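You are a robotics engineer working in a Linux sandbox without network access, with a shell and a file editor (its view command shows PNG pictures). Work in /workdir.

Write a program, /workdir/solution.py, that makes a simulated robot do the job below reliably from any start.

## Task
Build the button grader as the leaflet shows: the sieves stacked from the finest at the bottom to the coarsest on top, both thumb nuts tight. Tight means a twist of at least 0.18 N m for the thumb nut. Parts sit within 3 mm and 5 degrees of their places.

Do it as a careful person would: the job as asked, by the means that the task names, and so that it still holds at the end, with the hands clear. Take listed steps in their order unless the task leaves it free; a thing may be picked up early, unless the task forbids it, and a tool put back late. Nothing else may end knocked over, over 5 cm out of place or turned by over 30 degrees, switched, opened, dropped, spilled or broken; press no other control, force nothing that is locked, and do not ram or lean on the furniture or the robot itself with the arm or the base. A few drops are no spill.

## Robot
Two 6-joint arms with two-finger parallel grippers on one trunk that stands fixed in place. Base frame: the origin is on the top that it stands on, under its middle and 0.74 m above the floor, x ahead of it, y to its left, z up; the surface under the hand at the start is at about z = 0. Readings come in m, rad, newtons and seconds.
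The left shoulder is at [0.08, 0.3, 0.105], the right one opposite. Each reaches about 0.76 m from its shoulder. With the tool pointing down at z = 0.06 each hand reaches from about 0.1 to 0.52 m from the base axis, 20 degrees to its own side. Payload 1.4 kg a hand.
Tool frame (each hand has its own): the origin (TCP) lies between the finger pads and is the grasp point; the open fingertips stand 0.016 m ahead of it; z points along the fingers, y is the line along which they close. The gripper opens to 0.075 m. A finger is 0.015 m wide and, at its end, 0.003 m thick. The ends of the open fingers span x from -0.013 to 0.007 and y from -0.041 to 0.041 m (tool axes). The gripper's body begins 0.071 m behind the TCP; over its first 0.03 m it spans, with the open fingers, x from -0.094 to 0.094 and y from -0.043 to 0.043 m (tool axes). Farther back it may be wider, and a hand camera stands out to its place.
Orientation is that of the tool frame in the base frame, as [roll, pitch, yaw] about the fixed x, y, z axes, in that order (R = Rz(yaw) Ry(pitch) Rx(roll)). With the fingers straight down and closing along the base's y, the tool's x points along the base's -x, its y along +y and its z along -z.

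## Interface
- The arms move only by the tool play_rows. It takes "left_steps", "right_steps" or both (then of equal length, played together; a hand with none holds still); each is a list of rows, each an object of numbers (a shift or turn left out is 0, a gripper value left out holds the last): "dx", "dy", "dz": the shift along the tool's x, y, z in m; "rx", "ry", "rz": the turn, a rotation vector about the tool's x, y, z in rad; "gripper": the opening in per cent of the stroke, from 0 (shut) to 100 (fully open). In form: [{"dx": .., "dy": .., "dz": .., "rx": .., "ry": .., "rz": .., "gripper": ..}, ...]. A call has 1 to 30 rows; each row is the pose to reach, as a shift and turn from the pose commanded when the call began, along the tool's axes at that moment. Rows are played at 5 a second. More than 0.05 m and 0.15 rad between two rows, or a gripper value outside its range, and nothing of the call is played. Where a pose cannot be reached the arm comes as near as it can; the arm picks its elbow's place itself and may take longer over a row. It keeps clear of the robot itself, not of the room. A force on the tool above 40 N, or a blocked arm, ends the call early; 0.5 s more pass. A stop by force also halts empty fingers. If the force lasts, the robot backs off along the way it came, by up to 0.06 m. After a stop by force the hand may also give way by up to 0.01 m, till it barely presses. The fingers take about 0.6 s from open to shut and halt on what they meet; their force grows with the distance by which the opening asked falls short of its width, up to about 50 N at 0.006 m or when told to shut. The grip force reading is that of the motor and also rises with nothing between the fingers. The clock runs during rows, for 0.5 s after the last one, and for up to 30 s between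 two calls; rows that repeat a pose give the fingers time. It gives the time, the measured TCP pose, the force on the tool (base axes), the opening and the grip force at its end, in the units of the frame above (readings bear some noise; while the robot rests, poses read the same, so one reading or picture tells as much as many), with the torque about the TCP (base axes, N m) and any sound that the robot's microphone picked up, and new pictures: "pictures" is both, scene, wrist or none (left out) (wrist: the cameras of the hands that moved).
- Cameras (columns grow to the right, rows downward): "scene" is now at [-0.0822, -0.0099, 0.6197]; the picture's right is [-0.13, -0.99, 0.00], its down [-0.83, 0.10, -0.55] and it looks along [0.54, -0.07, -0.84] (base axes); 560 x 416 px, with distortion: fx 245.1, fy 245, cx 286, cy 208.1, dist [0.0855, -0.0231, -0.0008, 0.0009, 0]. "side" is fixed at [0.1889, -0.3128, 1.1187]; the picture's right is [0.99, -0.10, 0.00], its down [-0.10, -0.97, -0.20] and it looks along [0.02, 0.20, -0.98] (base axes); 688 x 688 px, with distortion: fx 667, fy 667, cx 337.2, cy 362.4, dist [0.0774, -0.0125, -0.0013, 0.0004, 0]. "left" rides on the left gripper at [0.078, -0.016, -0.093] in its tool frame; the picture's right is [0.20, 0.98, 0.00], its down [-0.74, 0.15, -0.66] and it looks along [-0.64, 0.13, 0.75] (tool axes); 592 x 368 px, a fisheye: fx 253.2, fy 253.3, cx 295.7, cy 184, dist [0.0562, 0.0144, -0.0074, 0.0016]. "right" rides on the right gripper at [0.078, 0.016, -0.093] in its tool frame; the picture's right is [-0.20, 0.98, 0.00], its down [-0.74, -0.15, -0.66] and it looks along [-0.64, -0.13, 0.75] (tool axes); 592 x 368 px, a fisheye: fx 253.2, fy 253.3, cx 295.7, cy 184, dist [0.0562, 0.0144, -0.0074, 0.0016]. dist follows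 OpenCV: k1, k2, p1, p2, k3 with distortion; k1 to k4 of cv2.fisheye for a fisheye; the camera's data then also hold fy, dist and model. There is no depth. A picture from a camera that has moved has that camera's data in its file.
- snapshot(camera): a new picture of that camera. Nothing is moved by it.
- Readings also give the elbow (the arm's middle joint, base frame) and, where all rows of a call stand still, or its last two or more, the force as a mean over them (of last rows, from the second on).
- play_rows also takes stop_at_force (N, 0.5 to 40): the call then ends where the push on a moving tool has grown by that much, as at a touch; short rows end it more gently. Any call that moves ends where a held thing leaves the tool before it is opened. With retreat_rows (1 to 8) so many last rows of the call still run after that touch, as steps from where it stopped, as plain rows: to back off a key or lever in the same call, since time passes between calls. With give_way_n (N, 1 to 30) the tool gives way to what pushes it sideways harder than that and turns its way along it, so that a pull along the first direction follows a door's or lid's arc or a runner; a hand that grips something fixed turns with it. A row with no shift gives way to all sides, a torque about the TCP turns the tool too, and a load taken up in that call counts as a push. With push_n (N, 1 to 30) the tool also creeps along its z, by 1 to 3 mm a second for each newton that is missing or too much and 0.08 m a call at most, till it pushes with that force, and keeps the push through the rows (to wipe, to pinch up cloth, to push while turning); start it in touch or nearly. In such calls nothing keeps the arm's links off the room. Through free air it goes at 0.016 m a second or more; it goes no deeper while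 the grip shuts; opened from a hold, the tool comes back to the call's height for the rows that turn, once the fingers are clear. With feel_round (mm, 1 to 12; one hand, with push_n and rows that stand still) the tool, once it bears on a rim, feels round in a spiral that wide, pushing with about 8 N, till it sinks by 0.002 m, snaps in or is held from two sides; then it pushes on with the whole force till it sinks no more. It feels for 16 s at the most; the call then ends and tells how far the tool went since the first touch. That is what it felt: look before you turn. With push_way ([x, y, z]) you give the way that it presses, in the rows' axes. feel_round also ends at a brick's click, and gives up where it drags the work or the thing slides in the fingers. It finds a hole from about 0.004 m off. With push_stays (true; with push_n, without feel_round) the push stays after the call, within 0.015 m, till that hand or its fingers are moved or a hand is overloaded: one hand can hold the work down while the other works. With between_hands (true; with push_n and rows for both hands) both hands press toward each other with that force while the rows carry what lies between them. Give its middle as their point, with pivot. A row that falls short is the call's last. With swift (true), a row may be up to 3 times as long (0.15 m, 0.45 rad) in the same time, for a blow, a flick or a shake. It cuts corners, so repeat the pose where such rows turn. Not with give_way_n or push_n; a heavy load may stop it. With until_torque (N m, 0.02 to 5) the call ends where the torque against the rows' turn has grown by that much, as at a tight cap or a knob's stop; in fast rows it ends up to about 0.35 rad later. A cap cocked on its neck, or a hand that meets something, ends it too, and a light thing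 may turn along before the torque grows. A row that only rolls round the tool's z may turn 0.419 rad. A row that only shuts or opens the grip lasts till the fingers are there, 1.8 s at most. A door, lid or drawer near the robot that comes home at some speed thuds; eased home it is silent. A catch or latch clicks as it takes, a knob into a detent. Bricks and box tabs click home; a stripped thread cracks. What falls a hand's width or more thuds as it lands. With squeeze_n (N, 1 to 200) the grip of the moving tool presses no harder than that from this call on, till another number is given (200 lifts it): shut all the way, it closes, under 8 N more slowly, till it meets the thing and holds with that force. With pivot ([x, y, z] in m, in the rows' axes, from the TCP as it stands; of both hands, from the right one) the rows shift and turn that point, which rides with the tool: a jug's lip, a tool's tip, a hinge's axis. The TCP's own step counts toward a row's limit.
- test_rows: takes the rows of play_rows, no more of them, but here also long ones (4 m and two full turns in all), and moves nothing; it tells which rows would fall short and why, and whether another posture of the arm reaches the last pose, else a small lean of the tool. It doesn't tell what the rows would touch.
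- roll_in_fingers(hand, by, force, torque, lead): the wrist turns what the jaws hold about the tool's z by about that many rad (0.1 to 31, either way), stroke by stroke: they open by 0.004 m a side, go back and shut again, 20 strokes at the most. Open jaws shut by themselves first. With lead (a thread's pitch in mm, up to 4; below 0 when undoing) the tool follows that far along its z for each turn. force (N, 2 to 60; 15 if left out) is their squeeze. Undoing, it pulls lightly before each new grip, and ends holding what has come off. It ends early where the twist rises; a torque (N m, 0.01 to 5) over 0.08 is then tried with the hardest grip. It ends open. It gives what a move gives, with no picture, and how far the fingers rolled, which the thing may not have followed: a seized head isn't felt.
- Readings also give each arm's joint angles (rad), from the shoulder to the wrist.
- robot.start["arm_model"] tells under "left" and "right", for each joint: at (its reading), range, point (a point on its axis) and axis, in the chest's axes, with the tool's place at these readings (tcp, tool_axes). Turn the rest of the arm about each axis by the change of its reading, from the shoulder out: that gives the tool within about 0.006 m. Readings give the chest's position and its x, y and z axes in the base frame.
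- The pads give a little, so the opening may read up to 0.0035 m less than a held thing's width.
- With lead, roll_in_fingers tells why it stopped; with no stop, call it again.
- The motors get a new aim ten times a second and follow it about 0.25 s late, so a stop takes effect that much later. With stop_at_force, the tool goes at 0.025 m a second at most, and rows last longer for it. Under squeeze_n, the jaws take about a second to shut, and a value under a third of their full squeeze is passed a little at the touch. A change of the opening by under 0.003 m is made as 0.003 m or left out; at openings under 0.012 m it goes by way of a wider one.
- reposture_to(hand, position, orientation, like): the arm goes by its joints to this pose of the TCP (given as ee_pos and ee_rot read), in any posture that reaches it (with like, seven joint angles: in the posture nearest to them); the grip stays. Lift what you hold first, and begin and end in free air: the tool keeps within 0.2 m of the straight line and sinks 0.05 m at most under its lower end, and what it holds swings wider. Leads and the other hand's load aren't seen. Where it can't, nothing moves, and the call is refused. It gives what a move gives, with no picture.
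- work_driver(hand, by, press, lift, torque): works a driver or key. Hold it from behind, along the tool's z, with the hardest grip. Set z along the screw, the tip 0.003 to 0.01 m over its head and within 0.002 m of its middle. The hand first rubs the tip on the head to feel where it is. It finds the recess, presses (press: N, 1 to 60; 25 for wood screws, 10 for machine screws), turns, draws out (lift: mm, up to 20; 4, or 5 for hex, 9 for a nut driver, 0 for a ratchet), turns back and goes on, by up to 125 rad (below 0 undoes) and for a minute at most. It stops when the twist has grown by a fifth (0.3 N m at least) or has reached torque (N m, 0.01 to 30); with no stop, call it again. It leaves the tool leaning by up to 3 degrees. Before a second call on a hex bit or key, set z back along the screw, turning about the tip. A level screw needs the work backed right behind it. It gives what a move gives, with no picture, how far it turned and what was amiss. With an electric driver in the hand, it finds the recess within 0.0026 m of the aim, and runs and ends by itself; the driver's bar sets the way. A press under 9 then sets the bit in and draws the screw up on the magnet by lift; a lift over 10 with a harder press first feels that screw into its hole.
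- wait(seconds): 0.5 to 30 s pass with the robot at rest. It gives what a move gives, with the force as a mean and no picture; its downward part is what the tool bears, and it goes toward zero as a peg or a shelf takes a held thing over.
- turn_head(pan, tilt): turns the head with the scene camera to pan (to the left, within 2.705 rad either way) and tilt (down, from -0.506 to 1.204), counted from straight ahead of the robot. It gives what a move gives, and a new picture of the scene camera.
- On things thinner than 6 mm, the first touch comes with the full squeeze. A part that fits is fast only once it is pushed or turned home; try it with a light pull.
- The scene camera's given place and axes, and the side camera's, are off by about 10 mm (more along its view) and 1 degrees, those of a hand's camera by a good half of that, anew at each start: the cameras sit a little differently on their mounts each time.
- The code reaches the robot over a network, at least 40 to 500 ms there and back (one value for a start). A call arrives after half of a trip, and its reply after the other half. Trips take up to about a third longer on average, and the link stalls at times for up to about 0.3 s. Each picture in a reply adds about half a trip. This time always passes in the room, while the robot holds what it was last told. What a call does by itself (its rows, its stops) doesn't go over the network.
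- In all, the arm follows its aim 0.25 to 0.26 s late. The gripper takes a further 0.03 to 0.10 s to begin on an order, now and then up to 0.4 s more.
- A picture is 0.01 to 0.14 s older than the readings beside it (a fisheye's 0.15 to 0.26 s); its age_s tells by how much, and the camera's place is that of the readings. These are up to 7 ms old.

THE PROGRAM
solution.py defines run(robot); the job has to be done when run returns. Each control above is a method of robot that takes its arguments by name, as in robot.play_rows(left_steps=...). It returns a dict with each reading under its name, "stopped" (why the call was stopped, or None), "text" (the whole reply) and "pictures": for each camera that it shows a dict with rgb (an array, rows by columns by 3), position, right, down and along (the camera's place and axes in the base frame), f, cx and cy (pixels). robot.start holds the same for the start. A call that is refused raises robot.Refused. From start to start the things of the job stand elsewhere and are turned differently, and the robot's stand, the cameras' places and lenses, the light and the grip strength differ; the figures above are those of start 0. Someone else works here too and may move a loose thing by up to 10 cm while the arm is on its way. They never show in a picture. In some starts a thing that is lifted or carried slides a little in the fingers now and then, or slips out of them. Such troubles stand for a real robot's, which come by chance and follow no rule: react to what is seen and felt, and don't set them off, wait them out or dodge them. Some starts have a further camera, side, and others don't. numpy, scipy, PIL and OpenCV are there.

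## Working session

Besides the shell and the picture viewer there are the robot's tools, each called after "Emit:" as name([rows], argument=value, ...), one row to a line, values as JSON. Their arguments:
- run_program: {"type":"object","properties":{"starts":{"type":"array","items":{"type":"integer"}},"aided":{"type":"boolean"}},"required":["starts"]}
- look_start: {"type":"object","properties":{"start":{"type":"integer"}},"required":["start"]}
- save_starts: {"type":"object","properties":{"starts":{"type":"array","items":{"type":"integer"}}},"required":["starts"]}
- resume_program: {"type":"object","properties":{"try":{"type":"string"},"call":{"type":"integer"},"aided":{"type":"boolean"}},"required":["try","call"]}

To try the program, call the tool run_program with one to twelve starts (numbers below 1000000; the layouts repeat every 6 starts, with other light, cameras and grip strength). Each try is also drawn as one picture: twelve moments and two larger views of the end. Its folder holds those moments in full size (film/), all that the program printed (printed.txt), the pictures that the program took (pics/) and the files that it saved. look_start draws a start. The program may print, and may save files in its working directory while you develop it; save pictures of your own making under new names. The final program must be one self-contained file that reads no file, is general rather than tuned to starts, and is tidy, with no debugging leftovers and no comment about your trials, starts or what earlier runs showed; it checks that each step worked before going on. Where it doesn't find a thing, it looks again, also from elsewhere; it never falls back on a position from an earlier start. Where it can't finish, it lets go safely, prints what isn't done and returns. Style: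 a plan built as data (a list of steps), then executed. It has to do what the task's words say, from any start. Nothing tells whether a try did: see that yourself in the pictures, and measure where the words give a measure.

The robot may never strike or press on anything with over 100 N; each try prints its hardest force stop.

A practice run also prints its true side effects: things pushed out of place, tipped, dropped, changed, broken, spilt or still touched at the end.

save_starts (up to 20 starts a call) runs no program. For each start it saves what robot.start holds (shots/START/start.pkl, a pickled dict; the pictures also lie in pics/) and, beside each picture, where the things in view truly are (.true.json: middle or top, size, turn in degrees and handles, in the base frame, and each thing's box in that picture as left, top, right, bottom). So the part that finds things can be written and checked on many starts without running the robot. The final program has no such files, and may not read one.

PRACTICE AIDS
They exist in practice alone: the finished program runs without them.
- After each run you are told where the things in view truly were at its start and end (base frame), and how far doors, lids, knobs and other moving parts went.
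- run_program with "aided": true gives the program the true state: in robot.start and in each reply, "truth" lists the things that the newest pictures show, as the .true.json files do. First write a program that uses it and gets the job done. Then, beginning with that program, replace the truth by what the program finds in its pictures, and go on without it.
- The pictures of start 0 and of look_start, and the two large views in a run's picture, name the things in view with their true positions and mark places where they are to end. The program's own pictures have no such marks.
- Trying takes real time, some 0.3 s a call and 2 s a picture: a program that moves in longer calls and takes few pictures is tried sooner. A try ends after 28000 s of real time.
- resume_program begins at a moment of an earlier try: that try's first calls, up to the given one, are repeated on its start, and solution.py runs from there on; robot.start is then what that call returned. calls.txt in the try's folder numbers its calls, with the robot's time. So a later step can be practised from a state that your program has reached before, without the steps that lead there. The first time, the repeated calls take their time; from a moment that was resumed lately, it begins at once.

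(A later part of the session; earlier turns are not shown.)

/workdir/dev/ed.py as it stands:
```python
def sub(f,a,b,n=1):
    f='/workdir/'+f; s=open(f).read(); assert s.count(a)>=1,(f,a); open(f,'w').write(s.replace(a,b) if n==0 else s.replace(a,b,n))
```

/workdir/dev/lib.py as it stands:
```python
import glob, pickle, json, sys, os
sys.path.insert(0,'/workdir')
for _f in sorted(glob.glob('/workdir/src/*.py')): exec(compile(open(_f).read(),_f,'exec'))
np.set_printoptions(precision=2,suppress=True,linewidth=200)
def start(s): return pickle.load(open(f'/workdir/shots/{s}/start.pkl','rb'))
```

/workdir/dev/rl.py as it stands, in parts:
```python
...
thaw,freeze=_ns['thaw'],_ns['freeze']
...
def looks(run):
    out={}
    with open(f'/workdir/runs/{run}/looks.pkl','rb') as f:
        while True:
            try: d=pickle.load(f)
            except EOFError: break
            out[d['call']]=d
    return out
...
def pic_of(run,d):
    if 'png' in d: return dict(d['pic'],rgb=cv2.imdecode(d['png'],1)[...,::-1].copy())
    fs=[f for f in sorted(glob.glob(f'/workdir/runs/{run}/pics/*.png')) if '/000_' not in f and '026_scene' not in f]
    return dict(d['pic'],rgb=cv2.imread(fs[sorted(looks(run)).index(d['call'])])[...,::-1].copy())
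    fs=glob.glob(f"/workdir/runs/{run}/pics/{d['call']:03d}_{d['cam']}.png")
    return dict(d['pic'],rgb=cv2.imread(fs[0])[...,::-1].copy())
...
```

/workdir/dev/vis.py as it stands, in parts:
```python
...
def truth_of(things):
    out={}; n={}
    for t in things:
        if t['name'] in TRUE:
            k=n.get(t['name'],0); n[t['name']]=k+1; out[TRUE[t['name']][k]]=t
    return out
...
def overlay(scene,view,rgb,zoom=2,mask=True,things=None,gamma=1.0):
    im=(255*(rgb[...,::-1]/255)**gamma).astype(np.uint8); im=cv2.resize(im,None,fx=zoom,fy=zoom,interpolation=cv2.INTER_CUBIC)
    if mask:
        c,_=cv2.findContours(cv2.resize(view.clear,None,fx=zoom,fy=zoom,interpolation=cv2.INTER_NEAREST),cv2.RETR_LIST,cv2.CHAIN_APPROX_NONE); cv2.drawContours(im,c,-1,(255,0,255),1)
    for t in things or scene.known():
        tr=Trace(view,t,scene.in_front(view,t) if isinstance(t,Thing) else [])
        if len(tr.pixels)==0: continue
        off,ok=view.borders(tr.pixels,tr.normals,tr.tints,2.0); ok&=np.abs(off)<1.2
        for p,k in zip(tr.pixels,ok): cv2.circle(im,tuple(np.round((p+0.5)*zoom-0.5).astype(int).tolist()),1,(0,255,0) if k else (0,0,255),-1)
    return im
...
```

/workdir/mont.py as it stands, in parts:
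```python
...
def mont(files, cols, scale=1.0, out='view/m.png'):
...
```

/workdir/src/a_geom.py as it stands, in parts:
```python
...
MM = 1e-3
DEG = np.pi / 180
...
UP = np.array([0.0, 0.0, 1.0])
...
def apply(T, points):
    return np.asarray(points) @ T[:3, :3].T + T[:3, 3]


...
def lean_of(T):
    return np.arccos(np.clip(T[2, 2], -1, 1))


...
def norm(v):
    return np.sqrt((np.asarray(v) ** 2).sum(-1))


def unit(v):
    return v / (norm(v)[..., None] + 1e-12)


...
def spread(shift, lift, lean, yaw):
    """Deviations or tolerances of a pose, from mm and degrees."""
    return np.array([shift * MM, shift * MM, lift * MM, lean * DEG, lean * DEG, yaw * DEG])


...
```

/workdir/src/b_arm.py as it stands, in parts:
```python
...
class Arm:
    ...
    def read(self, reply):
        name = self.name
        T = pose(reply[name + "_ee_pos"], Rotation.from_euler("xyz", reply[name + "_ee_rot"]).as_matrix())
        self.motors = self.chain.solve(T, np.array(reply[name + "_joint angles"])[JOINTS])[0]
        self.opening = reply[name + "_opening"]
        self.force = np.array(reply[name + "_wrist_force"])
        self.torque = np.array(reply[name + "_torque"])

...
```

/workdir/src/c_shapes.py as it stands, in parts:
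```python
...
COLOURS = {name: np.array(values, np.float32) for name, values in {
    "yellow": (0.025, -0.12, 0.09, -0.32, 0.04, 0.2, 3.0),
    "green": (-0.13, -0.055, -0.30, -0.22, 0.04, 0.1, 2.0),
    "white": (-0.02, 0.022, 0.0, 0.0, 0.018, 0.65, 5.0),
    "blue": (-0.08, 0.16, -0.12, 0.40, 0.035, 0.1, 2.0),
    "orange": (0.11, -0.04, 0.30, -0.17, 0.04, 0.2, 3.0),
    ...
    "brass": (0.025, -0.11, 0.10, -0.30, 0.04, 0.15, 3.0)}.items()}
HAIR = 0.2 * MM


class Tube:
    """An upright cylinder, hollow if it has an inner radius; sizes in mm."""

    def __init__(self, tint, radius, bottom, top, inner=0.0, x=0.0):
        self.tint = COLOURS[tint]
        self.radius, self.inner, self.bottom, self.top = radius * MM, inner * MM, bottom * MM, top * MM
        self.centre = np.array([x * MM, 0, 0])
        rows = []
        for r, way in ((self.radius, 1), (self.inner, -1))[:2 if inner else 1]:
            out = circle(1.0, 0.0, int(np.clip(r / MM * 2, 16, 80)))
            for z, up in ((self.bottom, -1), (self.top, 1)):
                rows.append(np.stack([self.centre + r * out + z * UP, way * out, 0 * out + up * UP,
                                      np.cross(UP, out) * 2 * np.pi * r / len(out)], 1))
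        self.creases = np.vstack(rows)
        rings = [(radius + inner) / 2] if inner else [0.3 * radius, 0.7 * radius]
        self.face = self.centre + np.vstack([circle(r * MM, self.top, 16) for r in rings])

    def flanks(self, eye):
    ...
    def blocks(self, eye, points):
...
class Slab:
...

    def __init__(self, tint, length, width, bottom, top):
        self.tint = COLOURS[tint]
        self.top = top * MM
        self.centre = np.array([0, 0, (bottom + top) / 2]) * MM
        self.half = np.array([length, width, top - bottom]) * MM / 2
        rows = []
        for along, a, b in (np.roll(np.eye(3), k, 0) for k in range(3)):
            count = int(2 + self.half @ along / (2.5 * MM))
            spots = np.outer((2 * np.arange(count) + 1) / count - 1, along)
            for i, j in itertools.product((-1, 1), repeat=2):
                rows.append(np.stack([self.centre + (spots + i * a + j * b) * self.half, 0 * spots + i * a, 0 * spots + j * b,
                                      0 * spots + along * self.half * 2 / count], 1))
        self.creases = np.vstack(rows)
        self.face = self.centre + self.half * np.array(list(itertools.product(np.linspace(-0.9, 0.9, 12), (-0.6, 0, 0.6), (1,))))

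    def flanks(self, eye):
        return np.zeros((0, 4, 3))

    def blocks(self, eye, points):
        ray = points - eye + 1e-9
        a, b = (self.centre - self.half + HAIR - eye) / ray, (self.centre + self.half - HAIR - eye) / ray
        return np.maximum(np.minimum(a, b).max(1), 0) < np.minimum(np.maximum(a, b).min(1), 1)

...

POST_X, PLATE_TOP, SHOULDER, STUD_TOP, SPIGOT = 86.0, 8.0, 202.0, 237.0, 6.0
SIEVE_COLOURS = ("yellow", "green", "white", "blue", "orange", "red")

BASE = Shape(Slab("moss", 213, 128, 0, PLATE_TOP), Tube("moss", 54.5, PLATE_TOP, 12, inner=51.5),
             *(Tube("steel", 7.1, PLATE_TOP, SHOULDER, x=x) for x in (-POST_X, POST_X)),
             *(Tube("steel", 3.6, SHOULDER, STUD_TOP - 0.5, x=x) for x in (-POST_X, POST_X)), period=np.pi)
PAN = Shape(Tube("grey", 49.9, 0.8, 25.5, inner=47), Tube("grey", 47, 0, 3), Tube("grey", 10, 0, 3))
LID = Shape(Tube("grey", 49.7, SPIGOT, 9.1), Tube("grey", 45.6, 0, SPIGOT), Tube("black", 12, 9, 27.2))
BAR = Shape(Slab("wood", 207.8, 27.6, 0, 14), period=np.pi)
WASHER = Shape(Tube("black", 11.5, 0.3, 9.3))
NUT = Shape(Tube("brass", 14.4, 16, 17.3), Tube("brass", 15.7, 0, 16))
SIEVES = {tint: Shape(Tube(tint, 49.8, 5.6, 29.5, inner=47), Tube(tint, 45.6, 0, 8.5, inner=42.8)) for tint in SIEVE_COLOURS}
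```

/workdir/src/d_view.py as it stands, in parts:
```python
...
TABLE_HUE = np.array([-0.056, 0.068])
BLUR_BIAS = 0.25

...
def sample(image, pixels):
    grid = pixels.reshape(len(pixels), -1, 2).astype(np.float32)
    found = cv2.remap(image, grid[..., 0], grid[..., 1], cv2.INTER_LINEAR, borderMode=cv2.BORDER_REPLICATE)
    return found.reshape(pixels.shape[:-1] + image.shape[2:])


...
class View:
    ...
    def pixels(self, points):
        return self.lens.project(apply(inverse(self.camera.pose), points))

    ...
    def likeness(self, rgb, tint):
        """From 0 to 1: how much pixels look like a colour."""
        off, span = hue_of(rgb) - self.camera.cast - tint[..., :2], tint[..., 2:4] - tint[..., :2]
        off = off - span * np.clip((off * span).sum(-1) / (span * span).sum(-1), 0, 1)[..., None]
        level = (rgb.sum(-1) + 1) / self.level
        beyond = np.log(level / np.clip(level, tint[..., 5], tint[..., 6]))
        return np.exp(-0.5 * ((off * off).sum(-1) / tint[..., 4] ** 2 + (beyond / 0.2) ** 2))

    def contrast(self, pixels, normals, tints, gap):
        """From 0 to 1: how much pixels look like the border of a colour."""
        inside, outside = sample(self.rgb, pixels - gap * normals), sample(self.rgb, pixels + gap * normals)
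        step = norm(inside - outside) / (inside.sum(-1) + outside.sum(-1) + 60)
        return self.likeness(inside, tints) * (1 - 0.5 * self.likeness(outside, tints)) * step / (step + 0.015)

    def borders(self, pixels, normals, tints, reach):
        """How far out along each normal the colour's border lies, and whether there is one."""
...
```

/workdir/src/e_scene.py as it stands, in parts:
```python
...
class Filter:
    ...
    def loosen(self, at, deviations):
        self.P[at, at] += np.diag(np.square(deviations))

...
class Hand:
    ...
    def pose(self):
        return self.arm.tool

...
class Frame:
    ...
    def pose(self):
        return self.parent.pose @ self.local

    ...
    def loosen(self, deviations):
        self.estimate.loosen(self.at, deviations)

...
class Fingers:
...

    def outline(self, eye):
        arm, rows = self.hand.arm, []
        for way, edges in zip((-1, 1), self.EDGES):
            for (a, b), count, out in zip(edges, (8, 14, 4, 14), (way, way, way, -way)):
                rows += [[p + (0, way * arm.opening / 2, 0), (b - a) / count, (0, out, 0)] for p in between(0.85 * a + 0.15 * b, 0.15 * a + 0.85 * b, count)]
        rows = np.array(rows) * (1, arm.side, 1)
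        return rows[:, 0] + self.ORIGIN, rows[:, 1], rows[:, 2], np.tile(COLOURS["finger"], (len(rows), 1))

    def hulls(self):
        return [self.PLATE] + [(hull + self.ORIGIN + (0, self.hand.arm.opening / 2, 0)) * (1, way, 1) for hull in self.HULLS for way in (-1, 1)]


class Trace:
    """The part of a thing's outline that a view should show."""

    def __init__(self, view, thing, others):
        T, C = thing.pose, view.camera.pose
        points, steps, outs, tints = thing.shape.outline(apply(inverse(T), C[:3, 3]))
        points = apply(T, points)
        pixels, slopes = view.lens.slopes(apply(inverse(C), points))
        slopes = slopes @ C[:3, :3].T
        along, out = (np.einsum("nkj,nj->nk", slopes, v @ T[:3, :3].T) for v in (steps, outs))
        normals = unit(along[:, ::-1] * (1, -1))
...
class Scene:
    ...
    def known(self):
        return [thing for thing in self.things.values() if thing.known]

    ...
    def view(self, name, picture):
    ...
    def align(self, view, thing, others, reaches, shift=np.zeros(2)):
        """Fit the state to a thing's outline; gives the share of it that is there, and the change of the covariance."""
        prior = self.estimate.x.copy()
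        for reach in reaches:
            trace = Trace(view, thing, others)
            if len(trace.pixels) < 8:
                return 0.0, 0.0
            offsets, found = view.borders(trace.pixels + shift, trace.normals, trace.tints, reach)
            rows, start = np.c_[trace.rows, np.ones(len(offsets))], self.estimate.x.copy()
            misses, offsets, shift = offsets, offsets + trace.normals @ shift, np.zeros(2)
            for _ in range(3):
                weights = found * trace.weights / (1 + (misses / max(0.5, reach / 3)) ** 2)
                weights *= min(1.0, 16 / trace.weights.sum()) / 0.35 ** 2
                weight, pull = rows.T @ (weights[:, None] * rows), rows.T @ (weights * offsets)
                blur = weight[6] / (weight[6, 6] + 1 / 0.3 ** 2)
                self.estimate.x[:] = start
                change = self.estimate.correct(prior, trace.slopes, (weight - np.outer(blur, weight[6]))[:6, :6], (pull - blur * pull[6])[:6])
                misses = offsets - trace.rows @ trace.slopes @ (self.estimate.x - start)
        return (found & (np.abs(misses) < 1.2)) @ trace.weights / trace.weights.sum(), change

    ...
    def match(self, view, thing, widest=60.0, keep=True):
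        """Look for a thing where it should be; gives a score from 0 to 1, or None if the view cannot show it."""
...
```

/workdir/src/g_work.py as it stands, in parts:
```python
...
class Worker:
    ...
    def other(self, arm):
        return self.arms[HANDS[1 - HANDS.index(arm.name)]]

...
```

View /workdir/view/m.png

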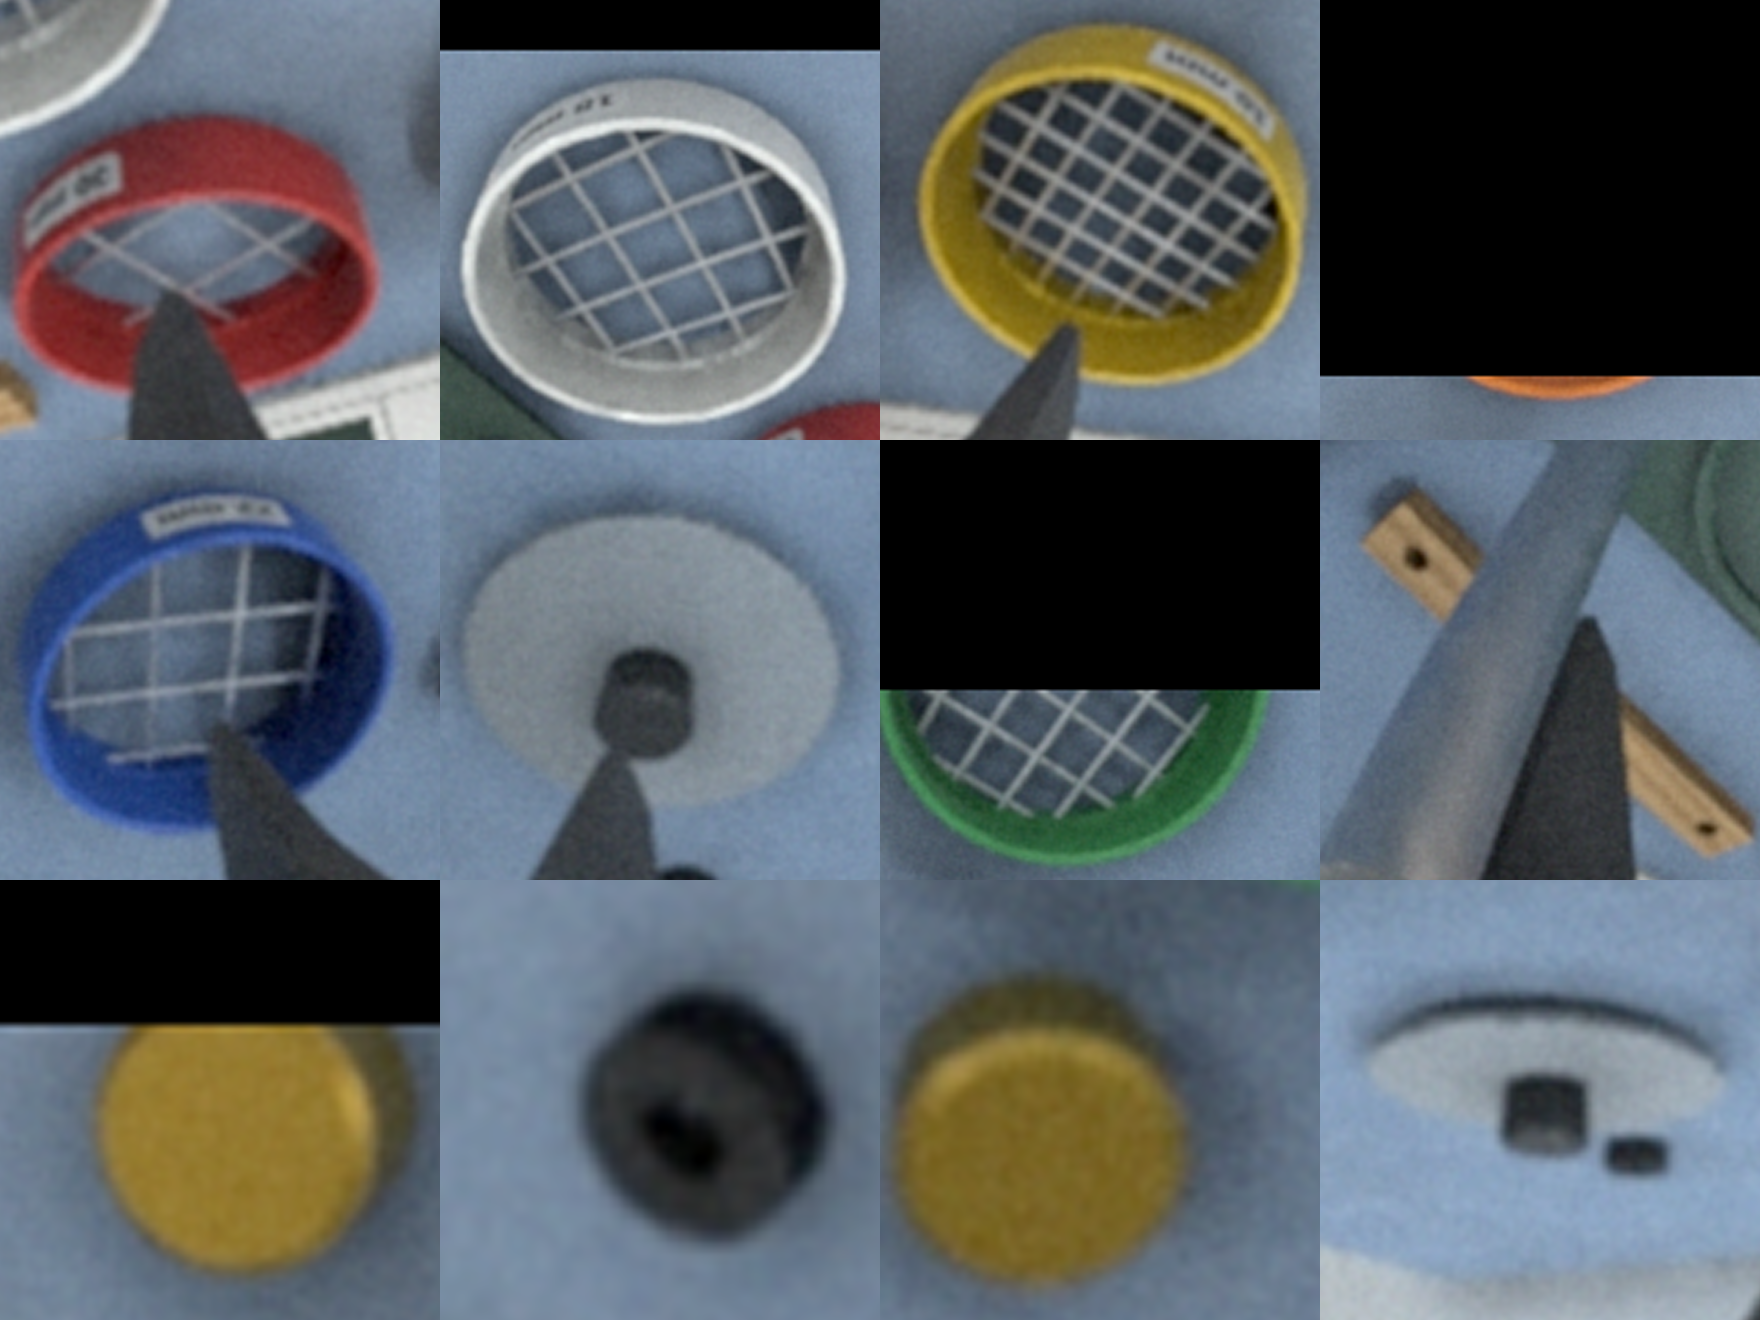

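```bash
cd /workdir/dev; cat t5.py | head -50; cat t3.py | head -40
```

```text
from vis import *
import collections,time
S=collections.defaultdict(list); SC=collections.defaultdict(list); ims=[]
for s in range(4):
    L=pickle.load(open(f'runs/004_start{s}/log.pkl','rb')); arms,sc=fresh(L[0]); t0=time.time()
    tr=truth_of(json.load(open(f'shots/{s}/pics/000_scene.true.json'))['things'])
    v=sc.view('scene',L[0]['pictures']['scene']); sc.balance(v)
    for k,t in tr.items(): sc.things[k].put(Ground,true_pose(t),spread(.3,.1,.1,.3)); sc.things[k].known=True
    def rd(d):
        for h,a in arms.items():
            m=a.motors; a.read(d); sc.moved(a,np.abs(a.motors-m))
    for d in [d for d in L if d.get('tag')=='finger'][:3]:
        rd(d); print([round(float(sc.calibrate(h,d['pictures'][h])),2) for h in HANDS],end=' ')
    print([sc.estimate.x[sc.cameras[h].at]*[1e3,1e3,1e3,57,57,57] for h in HANDS]); PL=[]
    for i,d in enumerate([d for d in L[1:] if d.get('tag')!='finger']):
        rd(d)
        for h in HANDS:
            v=sc.view(h,d['pictures'][h])
            if i==0: sc.balance(v)
            r=sc.observe(v); PL.append(arms[h].play/DEG)
            for t in sc.known():
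                if t not in r: continue
                o=sc.in_front(v,t); T=Trace(v,t,o); SC[t.name.split()[0]].append((r[t],sc.resemblance(v,t,o)))
                m=(T.tints==t.shape.solids[0].tint).all(1)
                if m.any() and T.share>0.6: c=sample(v.rgb,(T.pixels-2.5*T.normals)[m]); S[t.name.split()[0]].append(np.c_[hue_of(c)-v.camera.cast,c.sum(1)/v.level])
            if s==0 and i in (4,13): ims.append(overlay(sc,v,d['pictures'][h]['rgb'],1.5))
    print(s,round(time.time()-t0),'off',[arms[h].offset/DEG for h in HANDS],'play',np.std(PL,0),'\n  mount',[sc.estimate.x[sc.cameras[h].at]*[1e3,1e3,1e3,57,57,57] for h in HANDS])
for k,v in S.items():
    v=np.vstack(v); print(k,'a',np.percentile(v[:,0],[10,50,90]),'b',np.percentile(v[:,1],[10,50,90]),'L',np.percentile(v[:,2],[10,50,90]), np.round(np.percentile(SC[k],[10,50],axis=0).T.ravel(),2),len(SC[k]))
mont(ims,2,1,'view/a.png')
from vis import *
import time
ims=[]
for s in range(20):
    st=start(s); arms,sc=fresh(st); t0=time.time()
    tr=truth_of(json.load(open(f'shots/{s}/pics/000_scene.true.json'))['things'])
    v=sc.view('scene',st['pictures']['scene']); sc.balance(v)
    sco=sc.observe(v,True); e=errs(sc,tr)
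    print(s,round(time.time()-t0,1),v.camera.cast*100,' '.join(f"{t.name[:3]}:{norm(e[t.name]):.0f}/{(sco[t] or 0)*100:.0f}" if t.known else f'{t.name[:3]}:--' for t in sc.things.values()))
    if s in (0,4): ims.append(overlay(sc,v,st['pictures']['scene']['rgb'],1.6))
mont(ims,2,1,'view/a.png')
```

```bash
cd /workdir/dev; python3 - <<'EOF'
from ed import sub
s=open('/workdir/src/c_shapes.py').read()
a=s.index('    def outline(self, eye):'); b=s.index('POST_X, PLATE_TOP')
s=s[:a]+'''    def outline(self, eye):
        """The edges that an eye sees: points, steps along, ways out of the lit side, colours, and kinds."""
        found = []
        for solid in self.solids:
            rows = np.vstack([solid.creases, solid.flanks(eye)])
            facing = np.einsum("nkj,nj->nk", rows[:, 1:3], unit(eye - rows[:, 0]))
            border = (facing.prod(1) < 0) | (np.arange(len(rows)) >= len(solid.creases))
            lit = (rows[:, 1:3, 2] * facing > 0.1).any(1) & (rows[:, 1:3, 2].max(1) > 0)
            chosen = border | lit & (facing.min(1) > 0.1)
            rows, border, lit = rows[chosen], border[chosen], lit[chosen]
            points, steps, normals = rows[:, 0], rows[:, 3], rows[:, 1] + rows[:, 2]
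            out = unit(np.cross(steps, points - eye))
            out *= np.sign((out * (normals - np.outer(2.0 * ~border, UP))).sum(1, keepdims=True))
            past = eye + 4 * (points - eye + 0.005 * out * norm(points - eye)[:, None])
            alike = np.any([other.blocks(eye, past) for other in self.solids if other.tint is solid.tint], axis=0)
            kinds = np.where(border & ~alike, BORDER, CREASE)
            keep = ~self.blocks(eye, points) & ((kinds == BORDER) | lit & solid.crisp)
            found.append(np.c_[points, steps, out, np.tile(solid.tint, (len(points), 1)), kinds][keep])
        return np.split(np.vstack(found), [3, 6, 9], axis=1)


'''+s[b:]
open('/workdir/src/c_shapes.py','w').write(s)
sub('src/c_shapes.py','HAIR = 0.2 * MM\n','HAIR = 0.2 * MM\n# Kinds of edge: where a colour ends, where a top face meets a darker wall, and the outline of a finger.\nBORDER, CREASE, FINGER = range(3)\n')
sub('src/c_shapes.py','''inner=0.0, x=0.0):
        self.tint = COLOURS[tint]''','''inner=0.0, x=0.0, crisp=False):
        self.tint, self.crisp = COLOURS[tint], crisp''')
sub('src/c_shapes.py','''bottom, top):
        self.tint = COLOURS[tint]''','''bottom, top):
        self.tint, self.crisp = COLOURS[tint], True''')
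sub('src/c_shapes.py','12, inner=51.5)','12, inner=51.5, crisp=True)')
sub('src/c_shapes.py','25.5, inner=47)','25.5, inner=47, crisp=True)')
sub('src/c_shapes.py','29.5, inner=47)','29.5, inner=47, crisp=True)')
sub('src/c_shapes.py','SPIGOT, 9.1)','SPIGOT, 9.1, crisp=True)')
sub('src/c_shapes.py','0.3, 9.3)','0.3, 9.3, crisp=True)')
sub('src/d_view.py','BLUR_BIAS = 0.25','EDGE_BIAS = np.array([0.25, 0.0, 0.0])')
s=open('/workdir/src/d_view.py').read()
a=s.index('    def contrast(self')
s=s[:a]+'''    def strength(self, inside, outside, marks):
        """The step from pixels inside an edge to those outside it, and from 0 to 1 how well their colours suit the edge."""
        crease = marks[..., 7] == CREASE
        step = np.where(crease, np.maximum((inside - outside).sum(-1), 0) / np.sqrt(3), norm(inside - outside))
        return step, self.likeness(inside, marks) * (1 - 0.5 * ~crease * self.likeness(outside, marks))

    def contrast(self, pixels, normals, marks, gap):
        """From 0 to 1: how much pixels look like an edge."""
        inside, outside = sample(self.rgb, pixels - gap * normals), sample(self.rgb, pixels + gap * normals)
        step, suit = self.strength(inside, outside, marks)
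        return suit * step / (step + 0.015 * (inside.sum(-1) + outside.sum(-1) + 60))

    def edges(self, pixels, normals, marks, reach):
        """How far out along each normal its edge lies, and whether there is one."""
        offsets = np.arange(-reach - 2.0, reach + 2.1, 0.5)
        line = pixels[:, None] + offsets[:, None] * normals[:, None]
        sideways = normals[:, None, ::-1] * (1, -1)
        rgb = sum(sample(self.rgb, line + k * sideways) for k in (-1, 0, 1)) / 3
        slope = self.strength(rgb[:, :-4], rgb[:, 4:], marks[:, None])[0] / self.level
        suit = self.strength(rgb[:, :-6], rgb[:, 6:], marks[:, None])[1]
        before, here, after, offsets = slope[:, :-2], slope[:, 1:-1], slope[:, 2:], offsets[3:-3]
        merit = (here >= np.maximum(before, after)) * suit * np.sqrt(here)
        best = np.arange(len(merit)), (merit * (1 - 0.4 * (offsets / (reach + 0.5)) ** 2)).argmax(1)
        finer = 0.25 * (before - after)[best] / np.minimum((before - 2 * here + after)[best], -1e-6)
        found = (merit[best] > 0.02) & (here[best] > 0.016)
        return offsets[best[1]] + np.clip(finer, -0.5, 0.5) + EDGE_BIAS[marks[:, 7].astype(int)], found


'''
open('/workdir/src/d_view.py','w').write(s)
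sub('src/e_scene.py','view.borders(','view.edges(')
sub('src/e_scene.py','tints','marks',0)
sub('src/e_scene.py','np.tile(COLOURS["finger"], (len(rows), 1))','np.tile(np.r_[COLOURS["finger"], FINGER], (len(rows), 1))')
sub('dev/vis.py','view.borders(tr.pixels,tr.normals,tr.tints,2.0)','view.edges(tr.pixels,tr.normals,tr.marks,2.0)')
sub('dev/vis.py','for p,k in zip(tr.pixels,ok)','for p,k,m in zip(tr.pixels,ok,tr.marks[:,7])')
sub('dev/vis.py','(0,255,0) if k','((255,255,0) if m==1 else (0,255,0)) if k')
EOF
cat > t6.py <<'EOF'
from rl import *
# re-fit logged looks with the held part loosened; error of held part relative to the base
run=sys.argv[1]; L=looks(run); ims=[]; show=list(map(int,sys.argv[2:])); E=[]
for c,d in L.items():
    w=thaw(d['state']); held=[a.held for a in w.arms.values() if a.held]
    if not held or d['cam']=='scene': continue
    t=held[0]; t.loosen(spread(2,2,2,0.5)); w.base.loosen(spread(1.5,0,0,0.5))
    p=pic_of(run,d); v=w.scene.view(d['cam'],p)
    sc={x.name:w.scene.match(v,x) for x in [w.base]+[x for x in w.scene.known() if x.parent is w.base]+[t]}
    tr=truth_of(d['truth']); cen=apply(t.pose,UP*(t.shape.height+0.0005)/2)
    tt=min(d['truth'],key=lambda x:norm(cen-x['centre']))
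    e=(cen-tt['centre']-(w.base.pose[:3,3]-np.array(tr['base']['centre'])*(1,1,0)))*1000 if 'base' in tr else np.zeros(3)
    E.append(e); print(c,t.name,e,'tilt',round(lean_of(t.pose)/DEG,1),tt['tilt'],{k:round(float(s or -1),2) for k,s in sc.items()})
    if c in show: ims.append(overlay(w.scene,v,p['rgb'],1.6,gamma=0.8))
print(np.mean(E,0),np.std(E,0))
if ims: mont(ims,2,1,'/workdir/view/m.png')
EOF
python3 t6.py 014_start0 71 77 104 121
```

```text
58 pan [ 3.6 -1.6 -1.6] tilt 1.5 1 {'base': 0.65, 'pan': 0.84}
61 pan [ 0.6 -0.3 -1.7] tilt 6.2 6 {'base': 0.57, 'pan': 0.8}
65 pan [ 0.3  0.0 -1.3] tilt 6.7 6 {'base': 0.55, 'pan': 0.82}
71 pan [ 0.4 -0.0 -1.6] tilt 6.4 6 {'base': 0.6, 'pan': 0.83}
77 pan [ 1.4  0.3 -1.9] tilt 0.9 1 {'base': 0.55, 'pan': 0.69}
80 pan [-1.2 -0.2 -0.1] tilt 4.7 8 {'base': 0.46, 'pan': 0.55}
86 pan [-0.4 -0.8 -0.5] tilt 6.1 7 {'base': 0.58, 'pan': 0.75}
92 pan [-1.5  0.3  0.5] tilt 5.3 8 {'base': 0.46, 'pan': 0.6}
98 pan [-1.5  0.6 -0.8] tilt 8.3 8 {'base': 0.45, 'pan': 0.8}
104 pan [-1.2  0.7  0.8] tilt 2.2 5 {'base': 0.48, 'pan': 0.53}
107 pan [ 0.5 -0.5 -0.4] tilt 6.3 8 {'base': 0.59, 'pan': 0.65}
109 pan [ 3.8  0.4 -1.3] tilt 7.0 8 {'base': 0.46, 'pan': 0.58}
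115 pan [ 1.0  0.2 -0.7] tilt 6.2 7 {'base': 0.47, 'pan': 0.61}
121 pan [-2.0  0.2 -0.6] tilt 7.2 7 {'base': 0.48, 'pan': 0.77}
127 pan [ 6.7  1.3 -2.3] tilt 2.0 2 {'base': 0.52, 'pan': 0.62}
130 pan [ 3.5  0.1 -0.3] tilt 5.8 9 {'base': 0.52, 'pan': 0.56}
134 pan [ 0.0 -0.2 -0.1] tilt 5.9 8 {'base': 0.55, 'pan': 0.59}
140 pan [ 5.7  1.9 -1.4] tilt 3.4 4 {'base': 0.48, 'pan': 0.49}
[ 1.1  0.1 -0.8] [2.5 0.7 0.8]
```

View /workdir/view/m.png

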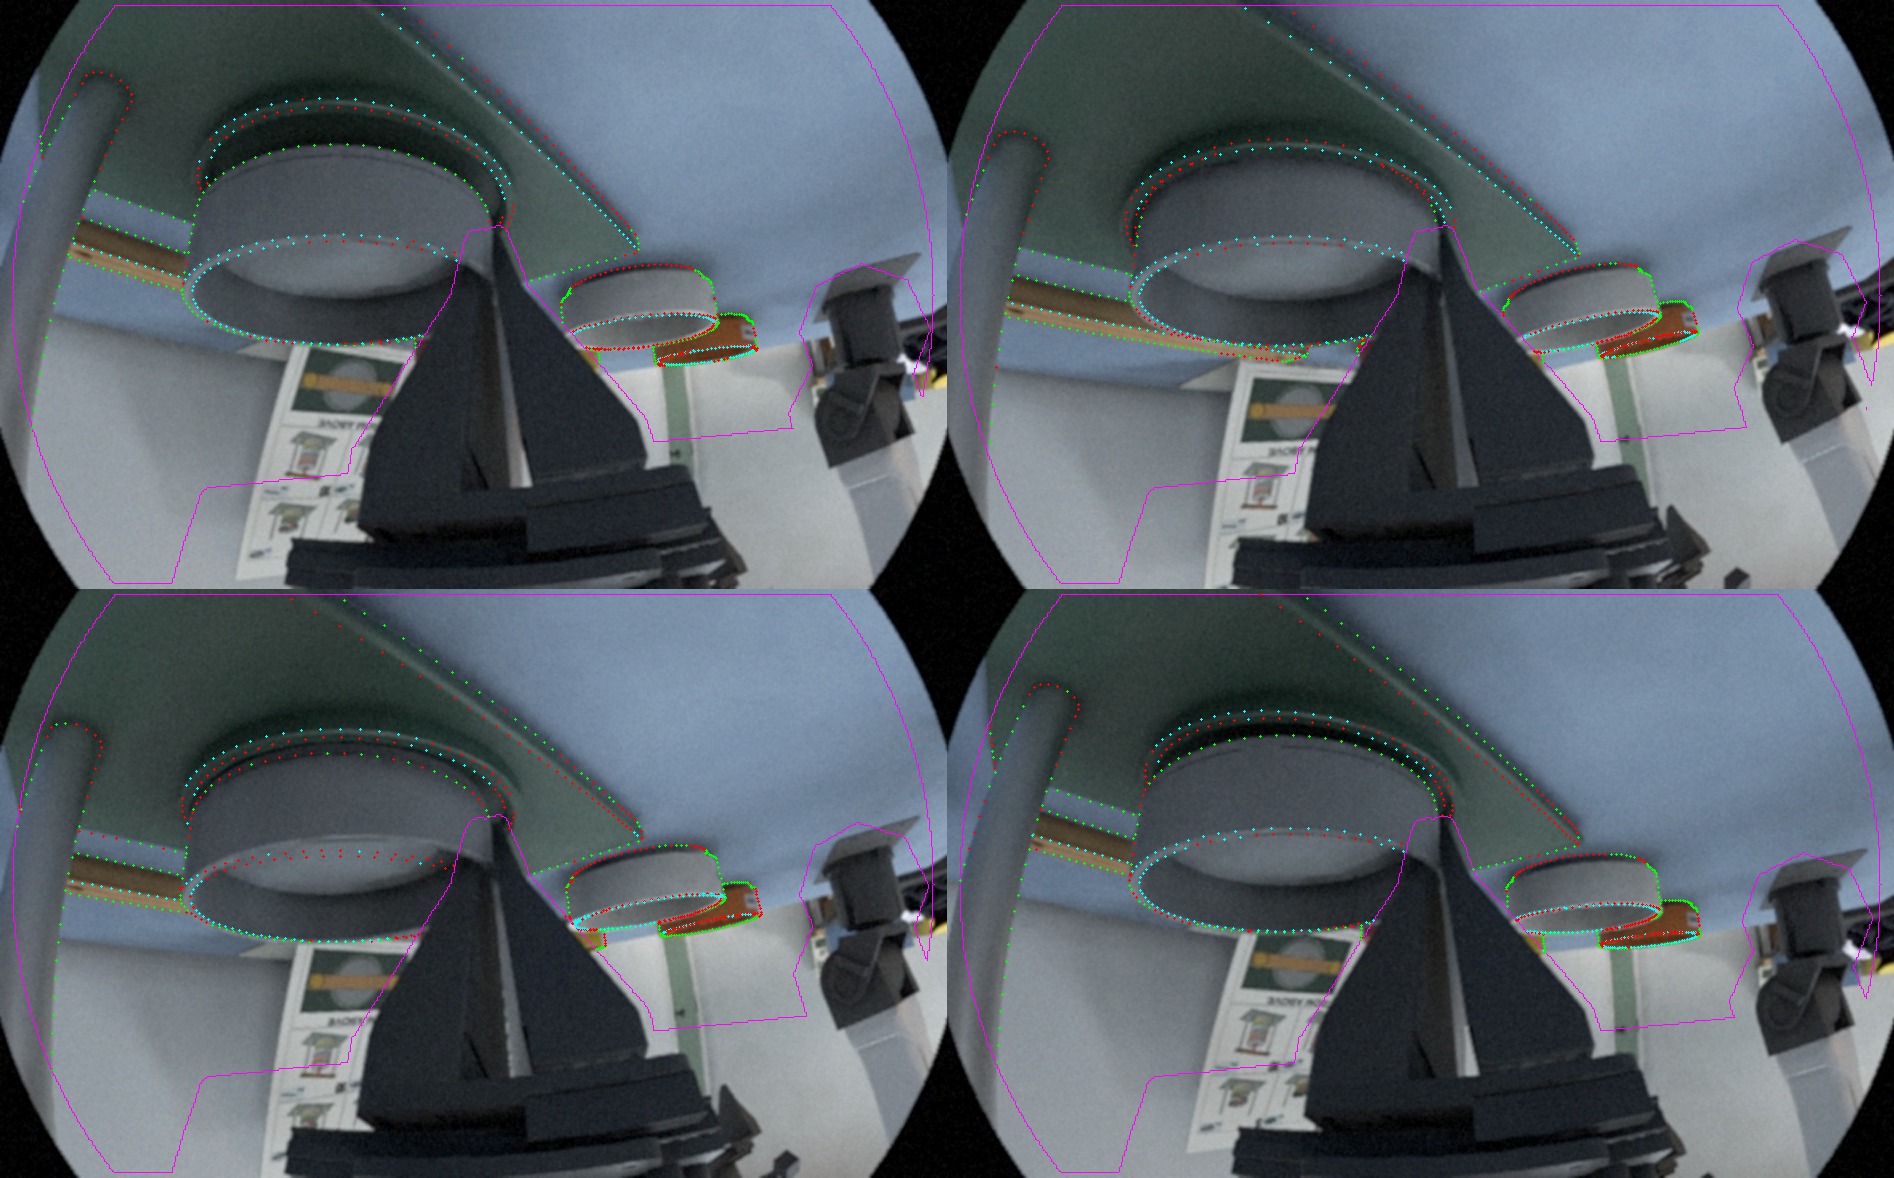

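```bash
cd /workdir/dev; cat dims.py | head -60; python3 - <<'EOF'
from rl import *
ims=[]
L=looks('014_start0'); L3=looks('013_start0')
def crop(run,L,c,ctr,R):
    p=pic_of(run,L[c]); Z=300/R; x0,y0=np.array(ctr)-R
    return cv2.warpAffine((255*np.clip(p['rgb'][...,::-1]/255*1.8,0,1)**0.8).astype(np.uint8),np.array([[Z,0,-x0*Z],[0,Z,-y0*Z]]),(600,600),flags=cv2.INTER_CUBIC)
ims=[crop('014_start0',L,71,(360,130),55),crop('014_start0',L,71,(70,90),55),crop('014_start0',L,53,(400,170),55)]
w=thaw(L3[30]['state']); p=pic_of('013_start0',L3[30]); cv2.imwrite('/workdir/view/b.png',p['rgb'][...,::-1])
ims+=[crop('013_start0',L3,30,(296,184),184),crop('013_start0',L3,26,(400,184),184),crop('013_start0',L3,46,(450,150),130)]
mont(ims,3,1.0,'/workdir/view/m.png')
EOF
```

```text
from vis import *
from scipy.spatial import cKDTree
D=dict(sR=50,sri=47,sz0=6,srs=46,srsi=43,szs=8,sH=30,pR=50,pH=26,pz0=0.01,lR=50,lz0=6,lz1=9,lk=11,lH=28,nR=16,nH=18,nc=2,wR=11.5,wH=10,pt=8,pr=7,sh=202,sr=4,st=237,px=86,bL=216,bW=128,rL=208,rW=28,rH=14)
D={k:v+0.0137*(1+i/7) for i,(k,v) in enumerate(D.items())}
def shapes(d):
    o={t:Shape(Tube(t,d['sR'],d['sz0'],d['sH'],inner=d['sri']),Tube(t,d['srs'],0,d['szs'],inner=d['srsi'])) for t in SIEVE_COLOURS}
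    o['base']=Shape(Slab('moss',d['bL'],d['bW'],0,d['pt']),*(Tube('steel',d['pr'],d['pt'],d['sh'],x=x) for x in (-d['px'],d['px'])),*(Tube('steel',d['sr'],d['sh'],d['st'],x=x) for x in (-d['px'],d['px'])),period=np.pi)
    o['pan']=Shape(Tube('grey',d['pR'],d['pz0'],d['pH'],inner=47),Tube('grey',47,0,3))
    o['lid']=Shape(Tube('grey',d['lR'],d['lz0'],d['lz1']),Tube('grey',46,0,d['lz0']),Tube('black',d['lk'],d['lz1'],d['lH']))
    o['bar']=Shape(Slab('wood',d['rL'],d['rW'],0,d['rH']),period=np.pi)
    o['washer 1']=o['washer 2']=Shape(Tube('black',d['wR'],0,d['wH']))
    o['nut 1']=o['nut 2']=Shape(Tube('brass',d['nR']-d['nc'],d['nH']-d['nc'],d['nH']),Tube('brass',d['nR'],0,d['nH']-d['nc']))
    return o
OWN={'s':list(SIEVE_COLOURS),'p':['pan'],'l':['lid'],'n':['nut 1','nut 2'],'w':['washer 1','washer 2'],'r':['bar'],'b':['base']}
def owners(k): return ['base'] if k in('pt','pr','sh','sr','st','px') else OWN[k[0]]
class Cam: pass
views=[]; objs={}
SH=shapes(D)
def add(s,sc,v,r,h):
    c=Cam(); c.pose=v.camera.pose.copy(); c.cast=v.camera.cast; c.slopes=np.zeros((6,STATES)); v.camera=c
    seen=[t.name for t in r if (r[t] or 0)>0.4]
    if len(seen)>=2: v.rgb=v.rgb.astype(np.float16); views.append(dict(s=s,h=h,v=v,seen=seen,C0=c.pose.copy(),motors=sc.hands[h].arm.motors.copy(),M=M0[s,h]))
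scs={};M0={}
for s in range(4):
    L=pickle.load(open(f'runs/004_start{s}/log.pkl','rb')); arms,sc=fresh(L[0]); scs[s]=sc
    tr=truth_of(json.load(open(f'shots/{s}/pics/000_scene.true.json'))['things'])
    for k,t in tr.items(): sc.things[k].shape=SH[k]; sc.things[k].put(Ground,true_pose(t),spread(.3,.1,.1,.3))
    def rd(d):
        for h,a in arms.items():
            m=a.motors; a.read(d); sc.moved(a,np.abs(a.motors-m))
    for d in [d for d in L if d.get('tag')=='finger'][:3]:
        rd(d); [sc.calibrate(h,d['pictures'][h]) for h in HANDS]
    for h in HANDS: M0[s,h]=sc.cameras[h].local
    for i,d in enumerate([d for d in L[1:] if d.get('tag')!='finger']):
        rd(d)
        for h in HANDS:
            v=sc.view(h,d['pictures'][h])
            if i==0: sc.balance(v)
            add(s,sc,v,sc.observe(v),h)
    if s==0:
        for run,tags in (('009',['yellow open']),('010',['open','hover'])):
            for l in pickle.load(open(f'runs/{run}_start0/log.pkl','rb')):
                if l['tag'] in tags and l['cam']=='left':
                    for h,a in arms.items(): a.motors=l['motors'][h]; a.opening=l['opening'][h]; sc.moved(a,np.ones(6))
                    v=sc.view('left',l['pic'])
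                    if l['tag']=='hover': v.clear[100:400,250:340]=0
                    r=sc.observe(v); print(l['tag'],{t.name:round(x,2) for t,x in r.items() if x}); add(s,sc,v,r,'left')
    for k,t in tr.items(): sc.things[k].put(Ground,true_pose(t),spread(.3,.1,.1,.3))
keys=list(D); names=list(SH); nv=len(views); no=4*14*3; N=nv*6+no+len(keys)+1; bias=0; D0=dict(D)
for it in range(6):
    SH=shapes(D); SP={k:shapes({**D,k:D[k]+0.002}) for k in keys}
    for sc in scs.values():
        for t in sc.things.values(): t.shape=SH[t.name]
    H=np.zeros((N,N)); g=np.zeros(N); R=[]
    for i,w in enumerate(views):
        v=w['v']; v.rgb=v.rgb.astype(np.float32); sc=scs[w['s']]
        for n in w['seen']:
            t=sc.things[n]; tr=Trace(v,t,sc.in_front(v,t))
            if len(tr.pixels)<8: continue
            off,ok=v.borders(tr.pixels,tr.normals,tr.tints,4.0 if it<2 else 2.0); off=off-bias; R.append(off[ok])
```

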